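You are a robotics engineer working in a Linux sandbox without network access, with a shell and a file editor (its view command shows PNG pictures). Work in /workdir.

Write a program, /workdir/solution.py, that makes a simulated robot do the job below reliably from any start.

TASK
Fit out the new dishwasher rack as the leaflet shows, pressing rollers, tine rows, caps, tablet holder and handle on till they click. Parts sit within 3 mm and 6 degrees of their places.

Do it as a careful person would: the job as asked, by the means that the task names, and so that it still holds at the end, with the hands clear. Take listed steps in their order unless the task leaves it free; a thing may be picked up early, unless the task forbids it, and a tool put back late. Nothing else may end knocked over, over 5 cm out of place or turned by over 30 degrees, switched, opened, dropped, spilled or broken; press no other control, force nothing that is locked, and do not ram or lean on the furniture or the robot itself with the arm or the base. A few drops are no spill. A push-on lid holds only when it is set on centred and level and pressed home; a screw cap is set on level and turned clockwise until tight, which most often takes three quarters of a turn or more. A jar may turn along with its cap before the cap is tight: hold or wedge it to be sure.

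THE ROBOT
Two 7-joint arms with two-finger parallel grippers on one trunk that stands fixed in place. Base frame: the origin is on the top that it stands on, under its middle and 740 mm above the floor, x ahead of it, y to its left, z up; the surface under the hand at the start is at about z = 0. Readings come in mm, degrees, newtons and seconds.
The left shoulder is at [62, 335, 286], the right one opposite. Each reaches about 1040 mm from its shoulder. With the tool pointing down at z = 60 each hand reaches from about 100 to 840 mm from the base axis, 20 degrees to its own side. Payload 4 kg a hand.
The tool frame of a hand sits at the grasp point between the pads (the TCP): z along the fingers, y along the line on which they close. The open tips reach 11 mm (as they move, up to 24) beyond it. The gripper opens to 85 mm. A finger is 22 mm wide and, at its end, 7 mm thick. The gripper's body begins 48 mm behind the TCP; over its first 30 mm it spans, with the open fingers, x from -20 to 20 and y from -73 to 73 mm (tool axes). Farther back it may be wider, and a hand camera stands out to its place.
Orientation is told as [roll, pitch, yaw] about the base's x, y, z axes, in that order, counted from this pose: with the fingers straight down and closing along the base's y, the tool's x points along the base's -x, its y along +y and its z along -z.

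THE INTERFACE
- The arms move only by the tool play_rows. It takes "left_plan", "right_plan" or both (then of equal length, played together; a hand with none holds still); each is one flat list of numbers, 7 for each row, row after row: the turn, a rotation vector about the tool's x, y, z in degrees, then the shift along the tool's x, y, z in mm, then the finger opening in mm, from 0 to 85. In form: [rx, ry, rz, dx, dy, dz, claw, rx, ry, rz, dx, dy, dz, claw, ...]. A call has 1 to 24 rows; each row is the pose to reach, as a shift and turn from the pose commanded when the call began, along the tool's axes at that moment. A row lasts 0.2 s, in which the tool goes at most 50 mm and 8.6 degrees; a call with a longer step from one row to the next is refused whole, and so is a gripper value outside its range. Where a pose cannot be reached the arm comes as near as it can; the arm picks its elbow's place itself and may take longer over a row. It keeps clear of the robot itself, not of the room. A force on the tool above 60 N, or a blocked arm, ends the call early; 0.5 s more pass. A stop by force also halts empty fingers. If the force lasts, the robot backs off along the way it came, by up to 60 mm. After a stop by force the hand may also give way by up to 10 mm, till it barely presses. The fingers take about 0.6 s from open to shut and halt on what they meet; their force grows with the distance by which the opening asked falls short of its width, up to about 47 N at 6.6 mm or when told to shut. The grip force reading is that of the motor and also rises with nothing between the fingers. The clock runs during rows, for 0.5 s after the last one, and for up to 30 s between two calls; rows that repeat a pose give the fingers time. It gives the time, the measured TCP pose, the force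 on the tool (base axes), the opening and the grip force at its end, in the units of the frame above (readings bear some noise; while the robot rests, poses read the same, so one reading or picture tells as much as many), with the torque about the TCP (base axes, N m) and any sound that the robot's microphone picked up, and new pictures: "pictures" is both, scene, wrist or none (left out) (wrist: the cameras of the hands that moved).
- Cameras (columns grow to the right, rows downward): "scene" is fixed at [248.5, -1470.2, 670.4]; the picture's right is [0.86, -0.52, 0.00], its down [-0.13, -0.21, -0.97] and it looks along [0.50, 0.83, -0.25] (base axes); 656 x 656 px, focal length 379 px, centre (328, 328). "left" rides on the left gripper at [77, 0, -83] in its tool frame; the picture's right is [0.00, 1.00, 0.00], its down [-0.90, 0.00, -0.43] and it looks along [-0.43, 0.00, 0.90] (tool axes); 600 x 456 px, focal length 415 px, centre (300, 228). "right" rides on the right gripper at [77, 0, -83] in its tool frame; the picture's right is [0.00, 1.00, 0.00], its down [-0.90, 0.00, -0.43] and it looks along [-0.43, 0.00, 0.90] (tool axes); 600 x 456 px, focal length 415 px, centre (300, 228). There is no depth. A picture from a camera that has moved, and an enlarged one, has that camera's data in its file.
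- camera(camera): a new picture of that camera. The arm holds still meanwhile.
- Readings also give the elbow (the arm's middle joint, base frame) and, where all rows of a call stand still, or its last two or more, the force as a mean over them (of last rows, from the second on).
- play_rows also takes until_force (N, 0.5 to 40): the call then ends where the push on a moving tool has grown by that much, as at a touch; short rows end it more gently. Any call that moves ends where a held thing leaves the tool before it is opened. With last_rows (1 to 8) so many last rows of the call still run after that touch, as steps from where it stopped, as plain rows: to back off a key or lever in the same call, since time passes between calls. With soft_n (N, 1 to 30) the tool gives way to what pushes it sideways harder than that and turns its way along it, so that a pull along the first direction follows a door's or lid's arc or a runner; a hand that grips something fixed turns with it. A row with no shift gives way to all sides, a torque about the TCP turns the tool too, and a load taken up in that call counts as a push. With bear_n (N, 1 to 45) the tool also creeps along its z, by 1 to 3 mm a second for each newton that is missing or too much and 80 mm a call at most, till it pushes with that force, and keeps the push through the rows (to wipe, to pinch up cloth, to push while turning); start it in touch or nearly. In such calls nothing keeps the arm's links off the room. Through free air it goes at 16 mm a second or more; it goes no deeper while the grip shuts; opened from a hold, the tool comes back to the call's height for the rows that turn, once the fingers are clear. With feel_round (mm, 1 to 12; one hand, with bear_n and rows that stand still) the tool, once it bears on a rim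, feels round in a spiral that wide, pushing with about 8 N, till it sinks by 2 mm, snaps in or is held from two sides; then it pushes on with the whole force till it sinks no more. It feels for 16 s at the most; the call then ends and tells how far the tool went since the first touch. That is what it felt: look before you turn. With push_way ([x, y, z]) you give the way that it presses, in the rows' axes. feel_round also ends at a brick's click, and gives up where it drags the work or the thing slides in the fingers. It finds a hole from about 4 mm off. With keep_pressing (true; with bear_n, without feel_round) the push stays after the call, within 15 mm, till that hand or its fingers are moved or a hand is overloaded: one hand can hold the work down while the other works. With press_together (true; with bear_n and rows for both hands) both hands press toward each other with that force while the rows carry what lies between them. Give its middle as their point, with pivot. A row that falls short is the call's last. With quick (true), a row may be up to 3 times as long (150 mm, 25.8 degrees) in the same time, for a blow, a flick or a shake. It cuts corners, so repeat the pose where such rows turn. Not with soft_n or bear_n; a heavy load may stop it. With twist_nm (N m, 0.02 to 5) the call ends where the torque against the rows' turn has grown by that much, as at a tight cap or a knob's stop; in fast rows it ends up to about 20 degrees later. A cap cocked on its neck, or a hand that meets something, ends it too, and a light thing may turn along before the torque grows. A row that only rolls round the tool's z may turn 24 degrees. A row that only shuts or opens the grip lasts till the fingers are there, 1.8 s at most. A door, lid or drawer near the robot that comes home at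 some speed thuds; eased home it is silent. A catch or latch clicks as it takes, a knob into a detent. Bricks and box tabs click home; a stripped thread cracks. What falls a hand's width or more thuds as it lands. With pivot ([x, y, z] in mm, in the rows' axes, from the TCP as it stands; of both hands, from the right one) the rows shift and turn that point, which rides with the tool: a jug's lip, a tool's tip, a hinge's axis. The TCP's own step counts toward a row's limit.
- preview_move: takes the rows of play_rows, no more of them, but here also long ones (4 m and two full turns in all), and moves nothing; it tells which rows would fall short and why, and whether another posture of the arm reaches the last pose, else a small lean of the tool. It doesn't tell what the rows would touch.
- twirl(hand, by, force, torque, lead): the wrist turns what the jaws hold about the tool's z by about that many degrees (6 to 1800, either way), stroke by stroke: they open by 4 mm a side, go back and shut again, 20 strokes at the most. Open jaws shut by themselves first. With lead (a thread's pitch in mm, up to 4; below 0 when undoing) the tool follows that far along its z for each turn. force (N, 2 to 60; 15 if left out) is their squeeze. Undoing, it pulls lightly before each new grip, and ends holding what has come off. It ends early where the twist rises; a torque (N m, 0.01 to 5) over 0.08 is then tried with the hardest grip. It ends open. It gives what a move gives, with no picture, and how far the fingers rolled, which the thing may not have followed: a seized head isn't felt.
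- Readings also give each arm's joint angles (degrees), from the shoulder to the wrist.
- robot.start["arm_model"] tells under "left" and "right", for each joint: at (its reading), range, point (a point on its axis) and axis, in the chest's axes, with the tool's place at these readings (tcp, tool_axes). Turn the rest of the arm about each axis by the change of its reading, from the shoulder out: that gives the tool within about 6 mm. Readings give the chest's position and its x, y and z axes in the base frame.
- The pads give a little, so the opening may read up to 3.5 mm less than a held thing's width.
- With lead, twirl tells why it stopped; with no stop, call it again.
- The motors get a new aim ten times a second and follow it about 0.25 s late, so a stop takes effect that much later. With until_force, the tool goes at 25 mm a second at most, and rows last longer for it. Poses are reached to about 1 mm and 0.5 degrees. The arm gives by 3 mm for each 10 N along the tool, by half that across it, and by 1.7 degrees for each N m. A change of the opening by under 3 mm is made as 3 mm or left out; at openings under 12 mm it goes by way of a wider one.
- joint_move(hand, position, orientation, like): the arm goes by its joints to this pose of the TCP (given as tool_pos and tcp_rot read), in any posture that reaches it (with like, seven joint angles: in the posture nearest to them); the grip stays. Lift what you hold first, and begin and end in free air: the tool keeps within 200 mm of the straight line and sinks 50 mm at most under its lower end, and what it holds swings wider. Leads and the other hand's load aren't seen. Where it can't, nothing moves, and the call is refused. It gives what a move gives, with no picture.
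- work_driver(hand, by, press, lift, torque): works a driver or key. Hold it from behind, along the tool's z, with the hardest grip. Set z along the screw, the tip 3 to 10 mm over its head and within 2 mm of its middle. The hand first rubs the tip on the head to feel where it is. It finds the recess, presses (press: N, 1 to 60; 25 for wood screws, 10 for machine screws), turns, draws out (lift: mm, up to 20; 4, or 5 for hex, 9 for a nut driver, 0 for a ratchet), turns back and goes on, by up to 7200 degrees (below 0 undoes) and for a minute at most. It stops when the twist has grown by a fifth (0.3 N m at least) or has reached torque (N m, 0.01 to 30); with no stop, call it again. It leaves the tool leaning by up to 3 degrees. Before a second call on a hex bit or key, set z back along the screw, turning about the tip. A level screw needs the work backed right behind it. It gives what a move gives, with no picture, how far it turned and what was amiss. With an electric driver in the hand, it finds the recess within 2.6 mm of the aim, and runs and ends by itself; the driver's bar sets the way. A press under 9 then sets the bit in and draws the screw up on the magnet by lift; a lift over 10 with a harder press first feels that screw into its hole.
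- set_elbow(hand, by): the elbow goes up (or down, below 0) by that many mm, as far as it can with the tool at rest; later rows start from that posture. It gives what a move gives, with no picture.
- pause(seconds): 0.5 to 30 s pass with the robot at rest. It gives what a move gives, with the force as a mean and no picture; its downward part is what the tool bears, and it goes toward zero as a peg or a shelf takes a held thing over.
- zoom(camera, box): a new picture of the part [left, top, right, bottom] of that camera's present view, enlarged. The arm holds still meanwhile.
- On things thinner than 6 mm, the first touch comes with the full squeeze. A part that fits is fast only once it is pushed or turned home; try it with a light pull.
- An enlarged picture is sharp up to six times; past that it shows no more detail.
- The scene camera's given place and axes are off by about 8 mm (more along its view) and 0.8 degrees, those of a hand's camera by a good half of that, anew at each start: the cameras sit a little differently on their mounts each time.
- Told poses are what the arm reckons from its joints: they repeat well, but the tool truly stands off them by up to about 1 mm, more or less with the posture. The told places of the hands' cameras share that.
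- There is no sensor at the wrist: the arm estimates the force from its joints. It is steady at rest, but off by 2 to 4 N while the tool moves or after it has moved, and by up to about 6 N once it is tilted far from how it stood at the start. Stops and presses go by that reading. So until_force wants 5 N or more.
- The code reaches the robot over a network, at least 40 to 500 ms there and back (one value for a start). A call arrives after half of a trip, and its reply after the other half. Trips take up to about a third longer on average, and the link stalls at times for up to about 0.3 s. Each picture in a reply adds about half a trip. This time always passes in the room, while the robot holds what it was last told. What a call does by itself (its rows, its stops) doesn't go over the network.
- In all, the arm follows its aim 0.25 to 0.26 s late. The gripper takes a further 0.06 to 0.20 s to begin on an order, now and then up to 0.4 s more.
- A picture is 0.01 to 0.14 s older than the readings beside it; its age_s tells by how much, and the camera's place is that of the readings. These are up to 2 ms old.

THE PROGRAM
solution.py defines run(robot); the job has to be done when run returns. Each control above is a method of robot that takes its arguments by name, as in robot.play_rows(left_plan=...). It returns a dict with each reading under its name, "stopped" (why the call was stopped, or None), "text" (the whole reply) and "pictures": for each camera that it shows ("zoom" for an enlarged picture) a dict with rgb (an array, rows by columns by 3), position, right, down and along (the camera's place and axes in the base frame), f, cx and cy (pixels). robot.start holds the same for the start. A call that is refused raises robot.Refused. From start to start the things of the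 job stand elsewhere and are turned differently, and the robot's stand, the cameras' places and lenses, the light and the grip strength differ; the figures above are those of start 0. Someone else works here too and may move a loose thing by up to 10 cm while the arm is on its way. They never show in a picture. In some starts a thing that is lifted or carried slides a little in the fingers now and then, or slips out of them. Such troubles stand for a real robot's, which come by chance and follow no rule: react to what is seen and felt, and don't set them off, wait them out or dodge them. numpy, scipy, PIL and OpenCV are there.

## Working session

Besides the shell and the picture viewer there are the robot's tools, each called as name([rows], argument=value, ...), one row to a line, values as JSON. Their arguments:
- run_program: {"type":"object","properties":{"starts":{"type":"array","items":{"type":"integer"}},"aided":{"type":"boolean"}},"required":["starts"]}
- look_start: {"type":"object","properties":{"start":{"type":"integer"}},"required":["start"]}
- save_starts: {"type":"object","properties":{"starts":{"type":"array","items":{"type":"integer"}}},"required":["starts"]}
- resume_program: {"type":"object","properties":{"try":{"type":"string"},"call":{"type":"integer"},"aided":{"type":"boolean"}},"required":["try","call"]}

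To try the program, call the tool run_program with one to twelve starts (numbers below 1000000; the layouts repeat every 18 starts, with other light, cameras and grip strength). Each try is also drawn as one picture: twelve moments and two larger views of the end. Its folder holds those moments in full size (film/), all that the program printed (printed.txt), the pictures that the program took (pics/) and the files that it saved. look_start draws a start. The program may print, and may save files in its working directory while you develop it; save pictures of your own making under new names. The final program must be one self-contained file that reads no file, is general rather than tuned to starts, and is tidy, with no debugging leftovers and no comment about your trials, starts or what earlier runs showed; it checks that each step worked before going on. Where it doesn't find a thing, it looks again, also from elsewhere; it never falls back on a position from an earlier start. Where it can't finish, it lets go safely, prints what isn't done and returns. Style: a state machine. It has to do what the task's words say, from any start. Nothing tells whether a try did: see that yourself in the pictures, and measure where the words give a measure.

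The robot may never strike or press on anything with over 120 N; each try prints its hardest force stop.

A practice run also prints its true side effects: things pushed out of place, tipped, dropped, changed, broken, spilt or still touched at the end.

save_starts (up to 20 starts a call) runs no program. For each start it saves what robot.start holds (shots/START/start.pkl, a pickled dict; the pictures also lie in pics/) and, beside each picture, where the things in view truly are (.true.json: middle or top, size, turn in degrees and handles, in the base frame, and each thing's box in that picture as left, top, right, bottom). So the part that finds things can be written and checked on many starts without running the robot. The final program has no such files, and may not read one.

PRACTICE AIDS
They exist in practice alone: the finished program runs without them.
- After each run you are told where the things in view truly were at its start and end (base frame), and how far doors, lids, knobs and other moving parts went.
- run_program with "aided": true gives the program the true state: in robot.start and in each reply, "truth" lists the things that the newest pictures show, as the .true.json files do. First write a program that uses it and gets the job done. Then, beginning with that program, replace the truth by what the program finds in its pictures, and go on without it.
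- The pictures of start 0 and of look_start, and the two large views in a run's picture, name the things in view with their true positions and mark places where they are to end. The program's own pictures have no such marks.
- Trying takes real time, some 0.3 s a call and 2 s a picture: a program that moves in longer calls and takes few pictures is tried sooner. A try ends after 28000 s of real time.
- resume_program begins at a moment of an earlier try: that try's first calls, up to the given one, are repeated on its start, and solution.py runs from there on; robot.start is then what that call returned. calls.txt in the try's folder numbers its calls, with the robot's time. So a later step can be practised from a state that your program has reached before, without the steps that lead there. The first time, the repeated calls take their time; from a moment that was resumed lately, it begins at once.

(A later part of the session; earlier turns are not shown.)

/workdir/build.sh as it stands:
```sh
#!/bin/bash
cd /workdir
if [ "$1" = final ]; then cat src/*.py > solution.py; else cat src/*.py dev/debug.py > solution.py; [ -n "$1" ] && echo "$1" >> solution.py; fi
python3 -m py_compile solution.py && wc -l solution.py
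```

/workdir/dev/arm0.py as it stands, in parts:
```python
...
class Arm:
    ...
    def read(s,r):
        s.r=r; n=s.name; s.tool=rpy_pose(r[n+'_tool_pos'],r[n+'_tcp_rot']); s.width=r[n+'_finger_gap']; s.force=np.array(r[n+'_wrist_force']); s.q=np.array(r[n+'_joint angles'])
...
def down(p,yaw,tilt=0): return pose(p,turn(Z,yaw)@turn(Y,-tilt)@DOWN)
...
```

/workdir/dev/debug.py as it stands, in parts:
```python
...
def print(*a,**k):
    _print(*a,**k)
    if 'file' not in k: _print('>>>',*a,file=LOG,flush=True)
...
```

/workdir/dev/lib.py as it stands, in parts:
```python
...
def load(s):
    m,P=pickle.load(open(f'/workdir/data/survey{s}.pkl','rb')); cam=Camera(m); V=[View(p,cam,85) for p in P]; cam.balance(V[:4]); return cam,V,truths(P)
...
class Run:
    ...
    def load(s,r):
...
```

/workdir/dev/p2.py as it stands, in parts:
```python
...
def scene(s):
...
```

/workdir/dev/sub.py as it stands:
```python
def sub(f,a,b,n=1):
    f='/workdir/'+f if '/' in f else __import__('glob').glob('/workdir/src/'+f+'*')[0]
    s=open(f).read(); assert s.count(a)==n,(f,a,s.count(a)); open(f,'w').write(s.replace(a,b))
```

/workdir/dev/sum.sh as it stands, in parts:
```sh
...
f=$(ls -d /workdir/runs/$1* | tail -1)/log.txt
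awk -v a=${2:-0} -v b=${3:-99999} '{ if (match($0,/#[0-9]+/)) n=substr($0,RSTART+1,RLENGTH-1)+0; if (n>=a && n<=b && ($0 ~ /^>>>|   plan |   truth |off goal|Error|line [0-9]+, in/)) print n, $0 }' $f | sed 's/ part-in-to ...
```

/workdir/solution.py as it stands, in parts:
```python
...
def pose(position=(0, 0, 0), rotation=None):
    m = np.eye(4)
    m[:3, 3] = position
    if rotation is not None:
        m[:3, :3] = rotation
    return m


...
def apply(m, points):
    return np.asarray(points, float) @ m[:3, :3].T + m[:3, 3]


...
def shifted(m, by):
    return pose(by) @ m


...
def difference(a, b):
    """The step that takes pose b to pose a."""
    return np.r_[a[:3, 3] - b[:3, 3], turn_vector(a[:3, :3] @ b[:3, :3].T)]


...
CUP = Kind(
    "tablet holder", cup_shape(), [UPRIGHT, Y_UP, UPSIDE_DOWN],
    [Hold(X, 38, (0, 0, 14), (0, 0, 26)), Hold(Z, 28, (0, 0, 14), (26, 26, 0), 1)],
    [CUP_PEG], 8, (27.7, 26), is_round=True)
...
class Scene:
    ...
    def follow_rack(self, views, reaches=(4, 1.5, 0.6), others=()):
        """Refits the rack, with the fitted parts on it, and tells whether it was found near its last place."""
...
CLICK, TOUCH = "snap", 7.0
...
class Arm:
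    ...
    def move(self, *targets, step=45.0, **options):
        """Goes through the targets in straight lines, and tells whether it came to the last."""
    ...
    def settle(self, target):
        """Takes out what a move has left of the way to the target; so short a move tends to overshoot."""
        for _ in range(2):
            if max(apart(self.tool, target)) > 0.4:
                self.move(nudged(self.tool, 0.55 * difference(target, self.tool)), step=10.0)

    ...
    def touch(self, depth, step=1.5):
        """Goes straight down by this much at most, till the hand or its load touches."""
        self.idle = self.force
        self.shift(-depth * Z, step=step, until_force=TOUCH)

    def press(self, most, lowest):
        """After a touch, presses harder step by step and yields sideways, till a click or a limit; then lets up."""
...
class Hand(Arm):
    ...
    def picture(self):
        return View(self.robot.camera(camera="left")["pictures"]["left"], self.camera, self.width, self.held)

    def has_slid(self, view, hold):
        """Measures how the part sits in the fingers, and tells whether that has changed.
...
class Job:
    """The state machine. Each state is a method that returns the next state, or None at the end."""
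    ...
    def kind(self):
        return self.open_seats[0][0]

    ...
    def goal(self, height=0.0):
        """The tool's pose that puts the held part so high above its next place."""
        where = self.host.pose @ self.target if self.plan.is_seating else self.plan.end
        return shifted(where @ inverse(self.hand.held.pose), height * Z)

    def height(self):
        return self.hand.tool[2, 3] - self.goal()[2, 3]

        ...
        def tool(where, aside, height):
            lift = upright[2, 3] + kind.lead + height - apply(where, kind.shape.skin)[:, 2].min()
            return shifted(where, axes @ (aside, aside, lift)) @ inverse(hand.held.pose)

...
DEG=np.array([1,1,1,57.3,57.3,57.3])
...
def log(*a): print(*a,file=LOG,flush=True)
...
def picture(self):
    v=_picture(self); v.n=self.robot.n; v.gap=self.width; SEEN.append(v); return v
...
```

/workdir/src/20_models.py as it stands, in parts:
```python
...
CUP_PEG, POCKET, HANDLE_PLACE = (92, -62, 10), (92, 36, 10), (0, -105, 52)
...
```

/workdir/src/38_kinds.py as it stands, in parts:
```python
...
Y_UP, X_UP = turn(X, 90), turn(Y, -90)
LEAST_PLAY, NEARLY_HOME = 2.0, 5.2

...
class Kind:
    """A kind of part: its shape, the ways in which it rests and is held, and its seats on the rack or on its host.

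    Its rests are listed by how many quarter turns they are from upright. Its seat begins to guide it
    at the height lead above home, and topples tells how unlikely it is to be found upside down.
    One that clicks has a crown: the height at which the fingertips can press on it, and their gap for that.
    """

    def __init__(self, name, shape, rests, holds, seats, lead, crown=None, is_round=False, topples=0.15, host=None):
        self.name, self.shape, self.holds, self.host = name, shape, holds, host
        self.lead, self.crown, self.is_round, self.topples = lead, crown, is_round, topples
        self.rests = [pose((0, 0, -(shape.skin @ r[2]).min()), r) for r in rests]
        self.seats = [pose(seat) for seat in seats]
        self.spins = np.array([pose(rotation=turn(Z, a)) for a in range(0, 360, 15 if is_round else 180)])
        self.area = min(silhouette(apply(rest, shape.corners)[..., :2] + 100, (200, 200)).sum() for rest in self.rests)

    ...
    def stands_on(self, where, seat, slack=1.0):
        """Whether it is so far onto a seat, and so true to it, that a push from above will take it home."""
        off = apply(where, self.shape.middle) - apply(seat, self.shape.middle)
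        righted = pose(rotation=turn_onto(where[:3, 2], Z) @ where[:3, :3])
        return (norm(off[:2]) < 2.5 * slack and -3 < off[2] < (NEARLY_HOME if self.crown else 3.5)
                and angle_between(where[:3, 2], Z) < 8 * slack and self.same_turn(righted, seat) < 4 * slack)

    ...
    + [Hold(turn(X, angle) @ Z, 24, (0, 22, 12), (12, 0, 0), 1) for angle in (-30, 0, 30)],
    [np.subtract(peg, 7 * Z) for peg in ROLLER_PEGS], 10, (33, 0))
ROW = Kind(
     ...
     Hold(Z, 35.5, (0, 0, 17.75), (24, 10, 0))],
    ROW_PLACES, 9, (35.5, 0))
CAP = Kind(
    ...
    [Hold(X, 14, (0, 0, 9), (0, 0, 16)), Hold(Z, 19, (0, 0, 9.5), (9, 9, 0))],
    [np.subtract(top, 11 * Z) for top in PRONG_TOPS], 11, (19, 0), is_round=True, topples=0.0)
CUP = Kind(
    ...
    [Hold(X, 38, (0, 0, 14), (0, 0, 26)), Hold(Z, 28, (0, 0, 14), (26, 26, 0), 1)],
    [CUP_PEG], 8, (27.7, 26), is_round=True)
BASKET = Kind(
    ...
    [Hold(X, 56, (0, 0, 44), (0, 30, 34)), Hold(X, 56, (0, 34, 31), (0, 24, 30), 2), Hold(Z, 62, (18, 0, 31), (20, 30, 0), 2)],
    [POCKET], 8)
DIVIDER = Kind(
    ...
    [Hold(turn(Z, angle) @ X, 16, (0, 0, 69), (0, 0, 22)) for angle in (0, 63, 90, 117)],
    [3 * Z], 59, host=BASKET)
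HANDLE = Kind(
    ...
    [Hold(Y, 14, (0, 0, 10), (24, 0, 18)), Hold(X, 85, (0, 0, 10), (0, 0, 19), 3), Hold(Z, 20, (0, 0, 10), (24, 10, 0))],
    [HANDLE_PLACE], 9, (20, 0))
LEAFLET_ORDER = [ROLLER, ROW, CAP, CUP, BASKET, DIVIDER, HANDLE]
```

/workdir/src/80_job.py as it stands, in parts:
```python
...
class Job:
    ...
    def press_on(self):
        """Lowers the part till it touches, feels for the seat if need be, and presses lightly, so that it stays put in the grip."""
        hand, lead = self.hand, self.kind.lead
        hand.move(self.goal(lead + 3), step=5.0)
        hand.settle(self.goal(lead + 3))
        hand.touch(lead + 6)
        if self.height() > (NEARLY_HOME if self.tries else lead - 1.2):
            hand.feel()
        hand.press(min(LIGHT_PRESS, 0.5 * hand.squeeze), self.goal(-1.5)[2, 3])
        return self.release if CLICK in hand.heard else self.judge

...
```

```bash
cd /workdir && grep TRUE runs/027_start1/log.txt | head -5; python3 - <<'E'
import json,glob
f=sorted(glob.glob('shots/*/pics/*left.true.json'))[0]
d=json.load(open(f)); 
T=d['things'] if isinstance(d,dict) else d
for t in T:
    if 'rack' in t['name'] or 'tablet' in t['name']: print(t)
E
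grep -n "tablet" runs/028_start0/printed.txt | head; ls runs/028_start0; cat src/40_scene.py
```

```text
      TRUE rack [493. 372.  44.] 45.0 0 part [528. 464.  62.] 45.0 9 [25.0, 100.0] mine-true [ 1.6 -0.6  0.2]
      TRUE rack [493. 372.  44.] 45.0 0 part [528. 464.  61.] 45.0 9 [23.0, 99.0] mine-true [ 1.6 -0.7 -0.4]
      TRUE rack [493. 372.  44.] 45.0 0 part [527. 463.  62.] 45.0 9 [24.0, 100.0] mine-true [ 1.8 -0.9 -0.4]
      TRUE rack [493. 372.  44.] 45.0 0 part [528. 464.  54.] 45.0 9 [16.0, 91.0] mine-true [ 1.2 -0.5 -0.8]
      TRUE rack [493. 372.  44.] 45.0 0 part [528. 458.  53.] 45.0 9 [16.0, 91.0] mine-true [ 1.6 -0.1 -0.2]
{'name': 'wire rack frame', 'centre': [461.0, 394.0, 44.0], 'size': [320.0, 220.0, 88.0], 'yaw': 46.0, 'tilt': 0, 'foot_top_z': [0.0, 88.0], 'box': [39, 0, 385, 319]}
{'name': 'rack handle', 'centre': [167.0, 130.0, 13.0], 'size': [85.0, 17.0, 22.0], 'yaw': -143.0, 'tilt': 90, 'foot_top_z': [4.0, 21.0]}
15:fitted a tablet holder
calls.txt
film.png
log.txt
printed.txt
rec.pkl
solution.py


# ---------------------------------------------------------------- keeping track of the parts

LOOSE = np.array([6, 6, 3, 8, 8, 10])
AT_REST = np.array([3, 3, 0.2, 0.1, 0.1, 5])
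NUDGED = np.array([3, 3, 0.5, 0.15, 0.15, 1.5])
PLAY = np.array([1, 1, 0.1, 0.05, 0.05, 0.7])
SURE, LIKELY, FAINT, GONE = 0.66, 0.6, 0.45, 0.33


class Scene:
    """What is known of the bench: the large things, the loose parts and the parts that are fitted."""

    def __init__(self, rack, trays, leaflet):
        self.rack, self.trays = rack, trays
        self.tall = [Body("robot", ROBOT_FEET, np.eye(4))] + ([leaflet] if leaflet else [])
        self.loose, self.fitted, self.ruled_out = [], [], []

    def bodies(self, without=()):
        return [b for b in (self.rack, *self.trays, *self.tall, *self.loose, *self.fitted) if b not in without]

    def floor(self, spot):
        """The height of the surface on which something at this spot would rest."""
        if (np.abs(apply(inverse(self.rack.pose), spot)[:2]) < (126, 100)).all():
            return 9.0
        inside = [(np.abs(apply(inverse(tray.pose), spot)[:2]) < TRAY_SIZE / 2).all() for tray in self.trays]
        return TRAY_FLOOR if any(inside) else 0.0

    def near(self, spot, reach):
        """The bodies that may hide something at this spot."""
        return [b for b in self.bodies(self.trays) if norm(b.middle() - spot) < b.shape.reach + reach + 80]

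    def refit(self, part, views, reaches, without=None):
        others = [other for other in self.near(part.middle(), part.shape.reach) if other is not without]
        views = [view for view in views if view.inside(view.project(part.middle())[0], -60)]
        part.support = part.creases = part.seen = 0
        if views:
            fit(views, [part], others, reaches)

    def guesses(self, kind, view, evidence, box):
        """The resting poses whose silhouettes match the evidence within a box of the picture best."""
        shape, centre = kind.shape, box[:2] + (box[2:] - 1) / 2
        spot = view.on_level(centre, shape.middle[2] * 0.7)
        cell = max(shape.reach / 45, 0.6) * view.f / view.project(spot)[1]
        half = int(1.15 * shape.reach / max(shape.reach / 45, 0.6)) + 9
        size = np.ceil(box[2:] / cell / 2).astype(int) + half
        warp = np.column_stack([np.eye(2) / cell, size - centre / cell])
        patch = cv2.warpAffine(cv2.GaussianBlur(evidence, (0, 0), 0.4 * cell), warp, tuple(2 * size + 1))
        peaks = []
        for rest in kind.rests:
            for yaw in kind.yaws(rest, 7.5 if shape.reach > 40 else 12):
                where = kind.resting(rest, yaw, spot * [1, 1, 0])
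                middle = apply(where, shape.middle)
                hulls = view.project(apply(where, shape.corners))[0] - view.project(middle)[0]
                stencil = silhouette(hulls / cell + half, (2 * half + 1,) * 2)
                _, best, _, at = cv2.minMaxLoc(match_outline(patch, stencil, 3.0))
                pixel = centre + (np.array(at) + half - size) * cell
                floor = self.floor(view.on_level(pixel, middle[2]))
                peaks.append((best, shifted(where, view.on_level(pixel, middle[2] + floor) - middle)))
        peaks.sort(key=lambda peak: -peak[0])
        chosen = []
        for score, where in peaks:
            alike = any(kind.same_turn(where, other) < 20 and apart(where, other)[0] < shape.reach / 2 for other in chosen)
            if len(chosen) < 4 and not alike and score > max(0.25, 0.75 * peaks[0][0]):
                chosen.append(where)
        return chosen

    def guesses_round(self, part, views):
        """Resting poses for whatever of a part's colour the views show about its place."""
        poses = []
        for view in views:
            alike = [other for other in self.loose + self.fitted if other.kind is part.kind]
            evidence = np.where(view.covered(alike + view.foreground, 2), np.float32(0.25), view.suits(part.shape.colour))
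            pixel, depth = view.project(part.middle())
            half = max(8, 0.45 * part.shape.reach) * view.f / depth
            poses += self.guesses(part.kind, view, evidence, np.r_[pixel - half, 2 * half, 2 * half])[:2]
        return poses

    def discover(self, kind, views):
        """Adds the parts of a kind that the views plainly show and that are not known yet; gives back doubtful finds."""
        doubtful = []
        for view in views:
            suits = view.suits(kind.shape.colour)
            rows, columns = np.mgrid[:view.size[1], :view.size[0]]
            spots = view.on_level(np.dstack([columns, rows]), 10.0)
            pixel_area = (view.project(spots)[1] / view.f) ** 2
            known = [b for b in self.loose + self.fitted if b.kind is kind] + self.tall + view.foreground
            known += [self.rack] if kind is ROW else []
            blind = view.covered(known, 1.5 + view.f / 300) | ~on_bench(spots)
            tried = np.zeros_like(blind)
            for _ in range(14):
                solid = ((suits > 0.5) & ~blind & ~tried).astype(np.uint8)
                count, labels, boxes, _ = cv2.connectedComponentsWithStats(cv2.morphologyEx(solid, cv2.MORPH_CLOSE, np.ones((3, 3))))
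                areas = np.bincount(labels.ravel(), pixel_area.ravel(), count) / kind.area
                areas[0] = 0
                areas[areas > 12] = 0
                if areas.max() < 0.3:
                    break
                blob = int(areas.argmax())
                evidence = np.where(blind, np.float32(0.25), suits)
                best = self.identify(kind, self.guesses(kind, view, evidence, boxes[blob, :4]), views)
                if best and best.support > SURE and not self.overlaps(best):
                    best.is_sure = True
                    self.loose.append(best)
                    blind |= view.covered([best], 1.5 + view.f / 300)
                else:
                    doubtful += [best] if best and best.support > FAINT else []
                    tried |= labels == blob
        return doubtful

    def identify(self, kind, poses, views, hint=np.zeros(3)):
        """The part, fitted from one of these poses or turned end for end, that suits the views best.

        The hint is the direction in which its top is thought to point.
        """
        def tried(where):
            part = Body(kind, kind.shape, where, LOOSE)
            self.refit(part, views, (5, 2.5, 1.2))
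            likely = 0.1 * hint @ part.pose[:3, 2] if hint.any() else -kind.topples * (part.pose[2, 2] < -0.7)
            return merit(part, views, self.near(part.middle(), 0)) + likely, part

        options = [tried(where) for where in poses]
        options += [tried(kind.end_for_end(part.pose)) for _, part in options]
        return max(options, key=lambda option: option[0], default=(0, None))[1]

    def level(self, part, views):
        """Refines a part's pose, and takes it to be at rest on the floor if the views bear that out."""
        part.expect(part.pose, LOOSE)
        self.refit(part, views, (1.2, 0.6))
        level = part.kind.nearest_rest(part.pose)[1]
        sink = apply(level, part.shape.skin)[:, 2].min() - self.floor(part.middle())
        if part.kind.same_turn(level, part.pose) < 10 and abs(sink) < 2.5:
            rested = Body(part.kind, part.shape, shifted(level, -sink * Z), AT_REST)
            self.refit(rested, views, (1.2, 0.6), part)
            if rested.support > part.support - (0.1 if sink < 0 else 0.04):
                part.pose, part.support = rested.pose, rested.support

    def overlaps(self, part):
        others = [other for other in self.near(part.middle(), 0) if other is not part]
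        return any((other.distance(part.skin()) < -1.5).mean() > 0.1 for other in others)

    def missing(self, kind):
        return len(kind.seats) - sum(part.kind is kind for part in self.loose + self.fitted)

    def update(self, views, spared=None):
        """Refits the things that the views show, forgets parts that are gone, and looks for any that are missing."""
        showing = [view for view in views if view.shows(self.rack, self.tall) > 0.35]
        if showing:
            self.follow_rack(showing)
        for part in list(self.loose):
            showing = [view for view in views if view.shows(part, self.near(part.middle(), 0)) > 0.7]
            if showing and part is not spared:
                part.expect(part.pose, LOOSE)
                self.refit(part, showing, (3, 1.2))
                if part.support < (GONE if part.is_sure else FAINT) or self.overlaps(part):
                    self.loose.remove(part)
                part.is_sure = part.support > (FAINT if part.is_sure else SURE)
        doubtful = [part for part in self.loose if not part.is_sure]
        self.loose = [part for part in self.loose if part.is_sure]
        for kind in LEAFLET_ORDER:
            doubtful += self.discover(kind, views) if self.missing(kind) > 0 else []
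        for part in sorted(doubtful, key=lambda part: -part.support):
            is_new = all(other.kind is not part.kind or norm(other.middle() - part.middle()) > 20 for other in self.ruled_out)
            if is_new and self.missing(part.kind) > 0 and not self.overlaps(part):
                self.loose.append(part)

    def follow_rack(self, views, reaches=(4, 1.5, 0.6), others=()):
        """Refits the rack, with the fitted parts on it, and tells whether it was found near its last place."""
        def tried(where, spread, reaches):
            rack = Body("rack", RACK, standing(where), spread)
            fit(views, [rack], [*self.tall, *self.loose, *self.fitted, *others], reaches)
            return rack

        best = tried(self.rack.pose, NUDGED, reaches)
        if best.support < SURE:
            steps = itertools.product((-18, 0, 18), (-18, 0, 18), [0], [0], [0], np.radians([-5, 0, 5]))
            farther = max((tried(nudged(self.rack.pose, np.array(step)), STANDING, (10, 4)) for step in steps),
                          key=lambda rack: rack.support)
            farther = tried(farther.pose, NUDGED, (4, 1.5, 0.6))
            best = farther if farther.support > max(best.support + 0.1, LIKELY) else best
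        if best.support > FAINT:
            self.move_rack(best.pose)
        return best.support > FAINT

    def follow_part(self, part, views):
        """Refits a part that sits on the rack with some play."""
        part.expect(part.pose, PLAY)
        self.refit(part, views, (2, 0.6))
        if part.support > FAINT:
            part.seat = inverse(self.rack.pose) @ part.pose
        self.move_rack(self.rack.pose)

    def move_rack(self, where):
        self.rack.pose = where
        for part in self.fitted:
            part.pose = where @ part.seat
```

```bash
cd /workdir && cat > dev/x5.py <<'E'
ONLY=[CUP]
def truth(j,tag):
    h=j.hand; v=h.picture(); T=h.robot.truth; T=T['things'] if isinstance(T,dict) else T
    T={t['name']:t for t in T}; r=T.get('wire rack frame'); b=T.get(j.kind.name)
    if r and b: log('      TRUE',tag,'rack',np.array(r['centre']),r.get('yaw'),r['tilt'],'part',np.array(b['centre']),b['tilt'],b['foot_top_z'],'mine-true',apply(h.tool@h.held.pose,j.kind.shape.middle)-b['centre'],'rack mine',j.scene.rack.pose[:3,3])
    return v
def press_on(self):
    hand,lead=self.hand,self.kind.lead
    axes=self.scene.rack.pose[:3,:3]
    for off in [(0,0),(1,0),(-1,0),(0,1),(0,-1),(2,0),(-2,0),(0,2),(0,-2),(0,0)]:
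        g=shifted(self.goal(lead+2.5),axes@(*off,0))
        hand.move(g,step=5.0); hand.settle(g)
        hand.touch(lead+6,0.8)
        d=difference(hand.tool,self.goal()); 
        h0=self.height()
        hand.press(8,self.goal(-1.5)[2,3])
        d2=difference(hand.tool,self.goal()); 
        log('   MAP',off,'touch',d[:3]@axes,'pressed',d2[:3]@axes,hand.heard)
        if CLICK in hand.heard: return self.release
        hand.move(shifted(hand.tool,(lead+4-self.height())*Z),step=3.0)
        view=truth(self,'up'); hand.has_slid(view,self.plan.hold); self.scene.follow_rack([view],(2,0.6))
    g=self.goal(lead+2.5)
    hand.move(g,step=5.0); hand.settle(g); hand.touch(lead+6,0.8)
    for most in (10,15,20,25,30):
        hand.press(min(most,0.7*hand.squeeze),self.goal(-1.5)[2,3])
        log('   PRESS',most,difference(hand.tool,self.goal())*DEG,hand.heard); truth(self,'pressed')
        if CLICK in hand.heard: return self.release
    return self.judge
Job.press_on=press_on
MOST_SETBACKS=0
E
./build.sh STOP=0 && cat dev/x5.py >> solution.py
```

```text
2268 solution.py
```

run_program(starts=[6,9,5,0], aided=true)

```text
start 6: the program ran to its end; ended at 312 s after 184 calls; force stops 0; side effects: none; picture: runs/029_start6/film.png
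truly, at the start (base frame, mm): wire rack frame middle [483.0, 328.0, 44.0], turned 123.0 degrees; cutlery holder middle [640.0, 540.0, 35.0], turned 46.0 degrees; cutlery divider middle [699.0, 600.0, 45.0], turned 46.0 degrees; tine row middle [365.0, 1.0, 30.0], turned 46.0 degrees; tine row middle [328.0, 37.0, 30.0], turned 46.0 degrees; tine row middle [290.0, 73.0, 30.0], turned 46.0 degrees; tine row middle [252.0, 109.0, 30.0], turned 46.0 degrees; rack handle middle [133.0, 210.0, 9.0], turned 6.0 degrees; roller clip middle [741.0, 422.0, 21.0], turned 46.0 degrees; roller clip middle [780.0, 462.0, 21.0], turned 46.0 degrees; roller clip middle [819.0, 501.0, 21.0], turned 46.0 degrees; roller clip middle [790.0, 586.0, 13.0], turned -60.0 degrees; prong cap middle [381.0, 172.0, 11.0], turned -96.0 degrees; prong cap middle [437.0, 65.0, 11.0], turned -19.0 degrees; prong cap middle [406.0, 108.0, 11.0], turned 28.0 degrees; prong cap middle [270.0, 255.0, 11.0], turned -50.0 degrees
truly, at the end (base frame, mm): wire rack frame middle [480.0, 328.0, 44.0], turned 125.0 degrees; cutlery holder middle [640.0, 540.0, 35.0], turned 46.0 degrees; cutlery divider middle [699.0, 600.0, 45.0], turned 46.0 degrees; tine row middle [365.0, 1.0, 30.0], turned 46.0 degrees; tine row middle [328.0, 37.0, 30.0], turned 46.0 degrees; tine row middle [290.0, 73.0, 30.0], turned 46.0 degrees; tine row middle [252.0, 109.0, 30.0], turned 46.0 degrees; prong cap middle [381.0, 172.0, 11.0], turned -96.0 degrees; tablet holder middle [477.0, 437.0, 24.0], turned -59.0 degrees; parts tray middle [303.0, 102.0, 6.0], turned 46.0 degrees; leaflet middle [278.0, 566.0, 133.0], turned 47.0 degrees
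fitted a tablet holder
the rack is fitted out

start 9: the program ran to its end; ended at 328 s after 223 calls; force stops 0; side effects: none; picture: runs/029_start9/film.png
truly, at the start (base frame, mm): wire rack frame middle [452.0, 397.0, 44.0], turned 38.0 degrees; cutlery holder middle [663.0, 529.0, 35.0], turned 45.0 degrees; cutlery divider middle [722.0, 589.0, 45.0], turned 45.0 degrees; tine row middle [371.0, -10.0, 30.0], turned 45.0 degrees; tine row middle [334.0, 26.0, 30.0], turned 45.0 degrees; tine row middle [298.0, 63.0, 30.0], turned 45.0 degrees; tine row middle [261.0, 100.0, 30.0], turned 45.0 degrees; rack handle middle [198.0, 127.0, 15.0], turned 45.0 degrees; roller clip middle [764.0, 410.0, 21.0], turned 45.0 degrees; roller clip middle [802.0, 449.0, 21.0], turned 45.0 degrees; roller clip middle [841.0, 488.0, 21.0], turned 45.0 degrees; roller clip middle [908.0, 501.0, 13.0], turned 108.0 degrees; prong cap middle [450.0, 143.0, 7.0], turned 122.0 degrees; prong cap middle [277.0, 176.0, 11.0], turned 78.0 degrees; prong cap middle [378.0, 145.0, 14.0], turned 45.0 degrees; prong cap middle [397.0, 109.0, 11.0], turned -62.0 degrees
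truly, at the end (base frame, mm): wire rack frame middle [444.0, 399.0, 44.0], turned 38.0 degrees; cutlery holder middle [663.0, 529.0, 35.0], turned 45.0 degrees; cutlery divider middle [722.0, 589.0, 45.0], turned 45.0 degrees; tine row middle [371.0, -10.0, 30.0], turned 45.0 degrees; tine row middle [334.0, 26.0, 30.0], turned 45.0 degrees; tine row middle [298.0, 63.0, 30.0], turned 45.0 degrees; tine row middle [261.0, 100.0, 30.0], turned 45.0 degrees; rack handle middle [198.0, 127.0, 15.0], turned 45.0 degrees; roller clip middle [764.0, 410.0, 21.0], turned 45.0 degrees; roller clip middle [802.0, 449.0, 21.0], turned 45.0 degrees; roller clip middle [841.0, 488.0, 21.0], turned 45.0 degrees; roller clip middle [908.0, 501.0, 13.0], turned 108.0 degrees; tablet holder middle [527.0, 214.0, 14.0], turned -120.0 degrees; parts tray middle [311.0, 92.0, 6.0], turned 45.0 degrees
tablet holder: it did not go on its seat
stopping: too many setbacks
not fitted: tablet holder

start 5: the program ran to its end; ended at 300 s after 198 calls; force stops 0; side effects: none; picture: runs/029_start5/film.png
truly, at the start (base frame, mm): wire rack frame middle [499.0, 370.0, 44.0], turned -60.0 degrees; cutlery holder middle [650.0, 544.0, 35.0], turned 43.0 degrees; cutlery divider middle [711.0, 602.0, 45.0], turned 43.0 degrees; tine row middle [371.0, -10.0, 30.0], turned 45.0 degrees; tine row middle [334.0, 26.0, 30.0], turned 45.0 degrees; tine row middle [298.0, 63.0, 30.0], turned 45.0 degrees; tine row middle [230.0, 134.0, 13.0], turned 170.0 degrees; rack handle middle [143.0, 198.0, 9.0], turned -133.0 degrees; roller clip middle [747.0, 422.0, 21.0], turned 43.0 degrees; roller clip middle [787.0, 460.0, 21.0], turned 43.0 degrees; roller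 clip middle [827.0, 498.0, 21.0], turned 43.0 degrees; roller clip middle [896.0, 538.0, 13.0], turned -150.0 degrees; prong cap middle [385.0, 180.0, 11.0], turned 134.0 degrees; prong cap middle [474.0, 134.0, 7.0], turned -41.0 degrees; prong cap middle [424.0, 79.0, 11.0], turned -17.0 degrees; prong cap middle [312.0, 219.0, 11.0], turned 50.0 degrees
truly, at the end (base frame, mm): wire rack frame middle [494.0, 371.0, 44.0], turned -61.0 degrees; cutlery holder middle [650.0, 544.0, 35.0], turned 43.0 degrees; cutlery divider middle [704.0, 653.0, 45.0], turned 46.0 degrees; tine row middle [371.0, -10.0, 30.0], turned 45.0 degrees; tine row middle [334.0, 26.0, 30.0], turned 45.0 degrees; tine row middle [298.0, 63.0, 30.0], turned 45.0 degrees; tine row middle [230.0, 134.0, 13.0], turned 170.0 degrees; rack handle middle [143.0, 198.0, 9.0], turned -133.0 degrees; roller clip middle [747.0, 422.0, 21.0], turned 43.0 degrees; roller clip middle [787.0, 460.0, 21.0], turned 43.0 degrees; roller clip middle [827.0, 498.0, 21.0], turned 43.0 degrees; roller clip middle [896.0, 537.0, 13.0], turned -60.0 degrees; tablet holder middle [486.0, 262.0, 24.0], turned -28.0 degrees; leaflet middle [263.0, 574.0, 133.0], turned 47.0 degrees; parts tray middle [311.0, 92.0, 6.0], turned 45.0 degrees
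fitted a tablet holder
the rack is fitted out

start 0: the program ran to its end; ended at 281 s after 195 calls; force stops 0; side effects: none; picture: runs/029_start0/film.png
truly, at the start (base frame, mm): wire rack frame middle [461.0, 394.0, 44.0], turned 46.0 degrees; cutlery holder middle [663.0, 529.0, 35.0], turned 45.0 degrees; cutlery divider middle [722.0, 589.0, 45.0], turned 45.0 degrees; tine row middle [371.0, -10.0, 30.0], turned 45.0 degrees; tine row middle [334.0, 26.0, 30.0], turned 45.0 degrees; tine row middle [298.0, 63.0, 30.0], turned 45.0 degrees; tine row middle [260.0, 126.0, 12.0], turned -124.0 degrees; rack handle middle [167.0, 130.0, 13.0], turned -143.0 degrees; roller clip middle [764.0, 410.0, 21.0], turned 45.0 degrees; roller clip middle [802.0, 449.0, 21.0], turned 45.0 degrees; roller clip middle [841.0, 488.0, 21.0], turned 45.0 degrees; roller clip middle [945.0, 568.0, 9.0], turned -127.0 degrees; prong cap middle [435.0, 118.0, 11.0], turned 173.0 degrees; prong cap middle [298.0, 260.0, 11.0], turned -29.0 degrees; prong cap middle [447.0, 68.0, 11.0], turned -172.0 degrees; prong cap middle [522.0, 96.0, 7.0], turned -4.0 degrees
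truly, at the end (base frame, mm): wire rack frame middle [445.0, 393.0, 44.0], turned 45.0 degrees; cutlery holder middle [663.0, 529.0, 35.0], turned 45.0 degrees; cutlery divider middle [722.0, 589.0, 45.0], turned 45.0 degrees; tine row middle [371.0, -10.0, 30.0], turned 45.0 degrees; tine row middle [334.0, 26.0, 30.0], turned 45.0 degrees; tine row middle [298.0, 63.0, 30.0], turned 45.0 degrees; tine row middle [260.0, 126.0, 12.0], turned -124.0 degrees; rack handle middle [167.0, 130.0, 13.0], turned -143.0 degrees; roller clip middle [764.0, 410.0, 21.0], turned 45.0 degrees; roller clip middle [802.0, 449.0, 21.0], turned 45.0 degrees; roller clip middle [841.0, 488.0, 21.0], turned 45.0 degrees; roller clip middle [945.0, 568.0, 9.0], turned -127.0 degrees; prong cap middle [298.0, 260.0, 11.0], turned -29.0 degrees; prong cap middle [369.0, 192.0, 11.0], turned -58.0 degrees; prong cap middle [317.0, 202.0, 11.0], turned 153.0 degrees; tablet holder middle [553.0, 416.0, 24.0], turned 66.0 degrees
fitted a tablet holder
the rack is fitted out
```

```bash
cd /workdir; for s in 6 9 5 0; do echo "--- $s"; grep -E "plan |MAP|PRESS|TRUE" runs/029_start$s/log.txt | sed 's/ \+/ /g; s/part-in-tool.*//' | cut -c1-170; done
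```

```text
--- 6
 plan S0.6 h0 15u/0>15u/0 g46,44 
 MAP (0, 0) touch [0.1 0.1 7.4] pressed [0.1 0.1 7.3] 
 MAP (1, 0) touch [ 1.3 -0.3 7.5] pressed [ 1.3 -0.2 7.5] 
 MAP (-1, 0) touch [-1.5 0.1 7.6] pressed [-1.5 0.1 7.6] 
 MAP (0, 1) touch [-0. 1. 7.] pressed [-0.1 1.1 6.9] 
 MAP (0, -1) touch [ 0. -1.8 7. ] pressed [ 0.1 -1.7 6.8] 
 MAP (2, 0) touch [ 1.4 -0.3 7.2] pressed [ 1.6 -0.3 7. ] 
 MAP (-2, 0) touch [-1.8 0.2 8.8] pressed [-1.4 0. 8.1] 
 MAP (0, 2) touch [0.2 1.6 7.2] pressed [0.2 1.7 6.8] 
 MAP (0, -2) touch [-0.5 -2. 8.2] pressed [ 0.2 -1.8 7.8] 
 MAP (0, 0) touch [0.5 0.3 7.4] pressed [0.5 0.3 7.3] 
 PRESS 10 [-0. 0.3 6.8 -0.1 -0.2 0.2] 
 PRESS 15 [-0. 0.1 6.5 -0.2 -0.3 0.1] 
 PRESS 20 [-0.5 0.2 4.8 -0.1 -0.3 0.2] 
 PRESS 25 [-0.8 0.2 1.2 -0.1 -0.5 0.2] snap
--- 9
 plan S1.8 h0 37u/0>37u/0 g46,46 
 MAP (0, 0) touch [-0.2 0.2 8.5] pressed [-0.1 -0. 8.4] 
 MAP (1, 0) touch [0.9 0.4 9.4] pressed [1.1 0.1 7.9] 
 MAP (-1, 0) touch [-1.3 0.1 8.3] pressed [-1.4 0.1 8. ] 
 MAP (0, 1) touch [0.1 0.9 8.9] pressed [0.4 0.9 8.6] 
 MAP (0, -1) touch [-0.7 -1.4 8.3] pressed [-0.6 -1.4 8. ] 
 MAP (2, 0) touch [2. 0.2 9.7] pressed [ 2.1 -0.2 8.5] 
 MAP (-2, 0) touch [-2. -0.2 8.8] pressed [-1.6 -0.2 8.3] 
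 MAP (0, 2) touch [-0.1 1.9 8.9] pressed [0.2 1.8 8.3] 
 MAP (0, -2) touch [-0. -1.5 8.8] pressed [-0.3 -1.8 8.1] 
 MAP (0, 0) touch [-0. -0.2 8.8] pressed [-0. -0.2 8.3] 
 PRESS 10 [ 0.4 0.1 8. -0. -0.3 -0.2] 
 PRESS 15 [ 0.2 0.2 7.7 0. -0.5 -0.2] 
 PRESS 20 [-1.1 0.3 6.6 0.1 -0.8 -0.2] 
 PRESS 25 [-2.1 0.5 6.3 -0. -0.8 -0.3] 
 PRESS 30 [-3. 0.4 6.1 0.1 -0.9 -0.3] 
--- 5
 plan S2.8 h0 15u/0>15u/0 g46,42 
 MAP (0, 0) touch [0.3 0.3 7. ] pressed [0.3 0.4 6.9] 
 MAP (1, 0) touch [1. 0.3 7.4] pressed [1. 0.2 7. ] 
 MAP (-1, 0) touch [-0.7 -0.1 7.1] pressed [-1. -0.1 7. ] 
 MAP (0, 1) touch [0. 1.1 6.7] pressed [0. 1.1 6.6] 
 MAP (0, -1) touch [-0.2 -0.6 7.4] pressed [-0.3 -0.7 6.7] 
 MAP (2, 0) touch [2.3 0.1 8.4] pressed [ 1.1 -0.5 7.4] 
 MAP (-2, 0) touch [-1.6 -0. 6.5] pressed [-1.4 0.2 6.2] 
 MAP (0, 2) touch [-0.2 1.6 7.3] pressed [-0.3 1.6 6.8] 
 MAP (0, -2) touch [ 0. -0.5 7.4] pressed [-0.2 -0.7 6.9] 
 MAP (0, 0) touch [-0.1 0.2 7.1] pressed [-0.2 0.1 6.7] 
 PRESS 10 [ 0.3 0. 6.4 -0.1 0.1 0.1] 
 PRESS 15 [ 0.1 0.2 6.2 -0.1 0.1 0.1] 
 PRESS 20 [-1.1 -0.2 4.8 0. 0.1 0.1] 
 PRESS 25 [-0.9 0.3 3. -0.1 -0.1 0.1] 
 PRESS 30 [-2.1 0.2 -0.7 -0.2 -0.3 0. ] snap
--- 0
 plan S0.6 h0 14u/0>14u/0 g46,46 
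 MAP (0, 0) touch [ 0.4 -0.3 7.2] pressed [ 0.2 -0.1 6.9] 
 MAP (1, 0) touch [ 1.1 -0.1 6.8] pressed [0.9 0. 6.5] 
 MAP (-1, 0) touch [-0.2 0. 6.7] pressed [-0. 0.2 6.7] 
 MAP (0, 1) touch [0.3 1. 6.8] pressed [0.2 1.1 6.6] 
 MAP (0, -1) touch [ 0.3 -1.4 7.3] pressed [-0.1 -1.5 7.1] 
 MAP (2, 0) touch [ 1.8 -0.5 6.8] pressed [ 1.7 -0.5 6.6] 
 MAP (-2, 0) touch [-2.5 -0.1 8.6] pressed [-2.4 -0.2 8.5] 
 MAP (0, 2) touch [0.3 2.1 8.7] pressed [0.9 0.7 6.8] 
 MAP (0, -2) touch [-0.4 -1.9 8.1] pressed [-0.2 -1.8 6.7] 
 MAP (0, 0) touch [ 0.1 -0.2 7.3] pressed [ 0.1 -0.1 7. ] 
 PRESS 10 [-0.4 -0.3 6.5 0.1 0. 0. ] 
 PRESS 15 [-0.5 -0.4 5.8 0.1 -0.3 0. ] 
 PRESS 20 [-0.4 -0.4 4.4 0.2 -0.6 0.1] 
 PRESS 25 [-1.3 -0.6 0.2 0.1 -0.7 0. ] snap
```

```bash
cd /workdir && cat dev/sub.py && python3 - <<'E'
exec(open('dev/sub.py').read())
sub('38','LEAST_PLAY, NEARLY_HOME = 2.0, 5.2','LEAST_PLAY = 2.0')
sub('38','''    Its rests are listed by how many quarter turns they are from upright. Its seat begins to guide it
    at the height lead above home, and topples tells how unlikely it is to be found upside down.
    One that clicks has a crown: the height at which the fingertips can press on it, and their gap for that.
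''','''    Its rests are listed by how many quarter turns they are from upright, and topples tells how unlikely it is to be
    found upside down. Its seat begins to guide it at the height lead above home, and lets it sink freely to below snug.
    One that clicks has a crown: the height at which the fingertips can press on it, and their gap for that.
''')
sub('38','seats, lead, crown=None, is_round=False, topples=0.15, host=None):','seats, lead, snug, crown=None, is_round=False, topples=0.15, host=None):')
sub('38','self.lead, self.crown, self.is_round, self.topples = lead, crown, is_round, topples','self.lead, self.snug, self.crown, self.is_round, self.topples = lead, snug, crown, is_round, topples')
sub('38','(NEARLY_HOME if self.crown else 3.5)','self.snug')
sub('38','ROLLER_PEGS], 10, (33, 0))','ROLLER_PEGS], 10, 5.2, (33, 0))')
sub('38','ROW_PLACES, 9, (35.5, 0))','ROW_PLACES, 9, 5.2, (35.5, 0))')
sub('38','PRONG_TOPS], 11, (19, 0)','PRONG_TOPS], 11, 5.2, (19, 0)')
sub('38','[CUP_PEG], 8, (27.7, 26)','[CUP_PEG], 8, 8.8, (27.7, 26)')
sub('38','[POCKET], 8)','[POCKET], 8, 3.5)')
sub('38','[3 * Z], 59, host','[3 * Z], 59, 3.5, host')
sub('38','[HANDLE_PLACE], 9, (20, 0))','[HANDLE_PLACE], 9, 5.2, (20, 0))')
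sub('80','''        hand, lead = self.hand, self.kind.lead
        hand.move(self.goal(lead + 3), step=5.0)''','''        hand, lead, snug = self.hand, self.kind.lead, self.kind.snug
        hand.move(self.goal(lead + 3), step=5.0)''')
sub('80','if self.height() > (NEARLY_HOME if self.tries else lead - 1.2):','if snug < lead and self.height() > (snug if self.tries else lead - 1.2):')
E
grep -n NEARLY src/*; ./build.sh "ONLY=[CUP]"
```

```text
def sub(f,a,b,n=1):
    f='/workdir/'+f if '/' in f else __import__('glob').glob('/workdir/src/'+f+'*')[0]
    s=open(f).read(); assert s.count(a)==n,(f,a,s.count(a)); open(f,'w').write(s.replace(a,b))
2268 solution.py
```

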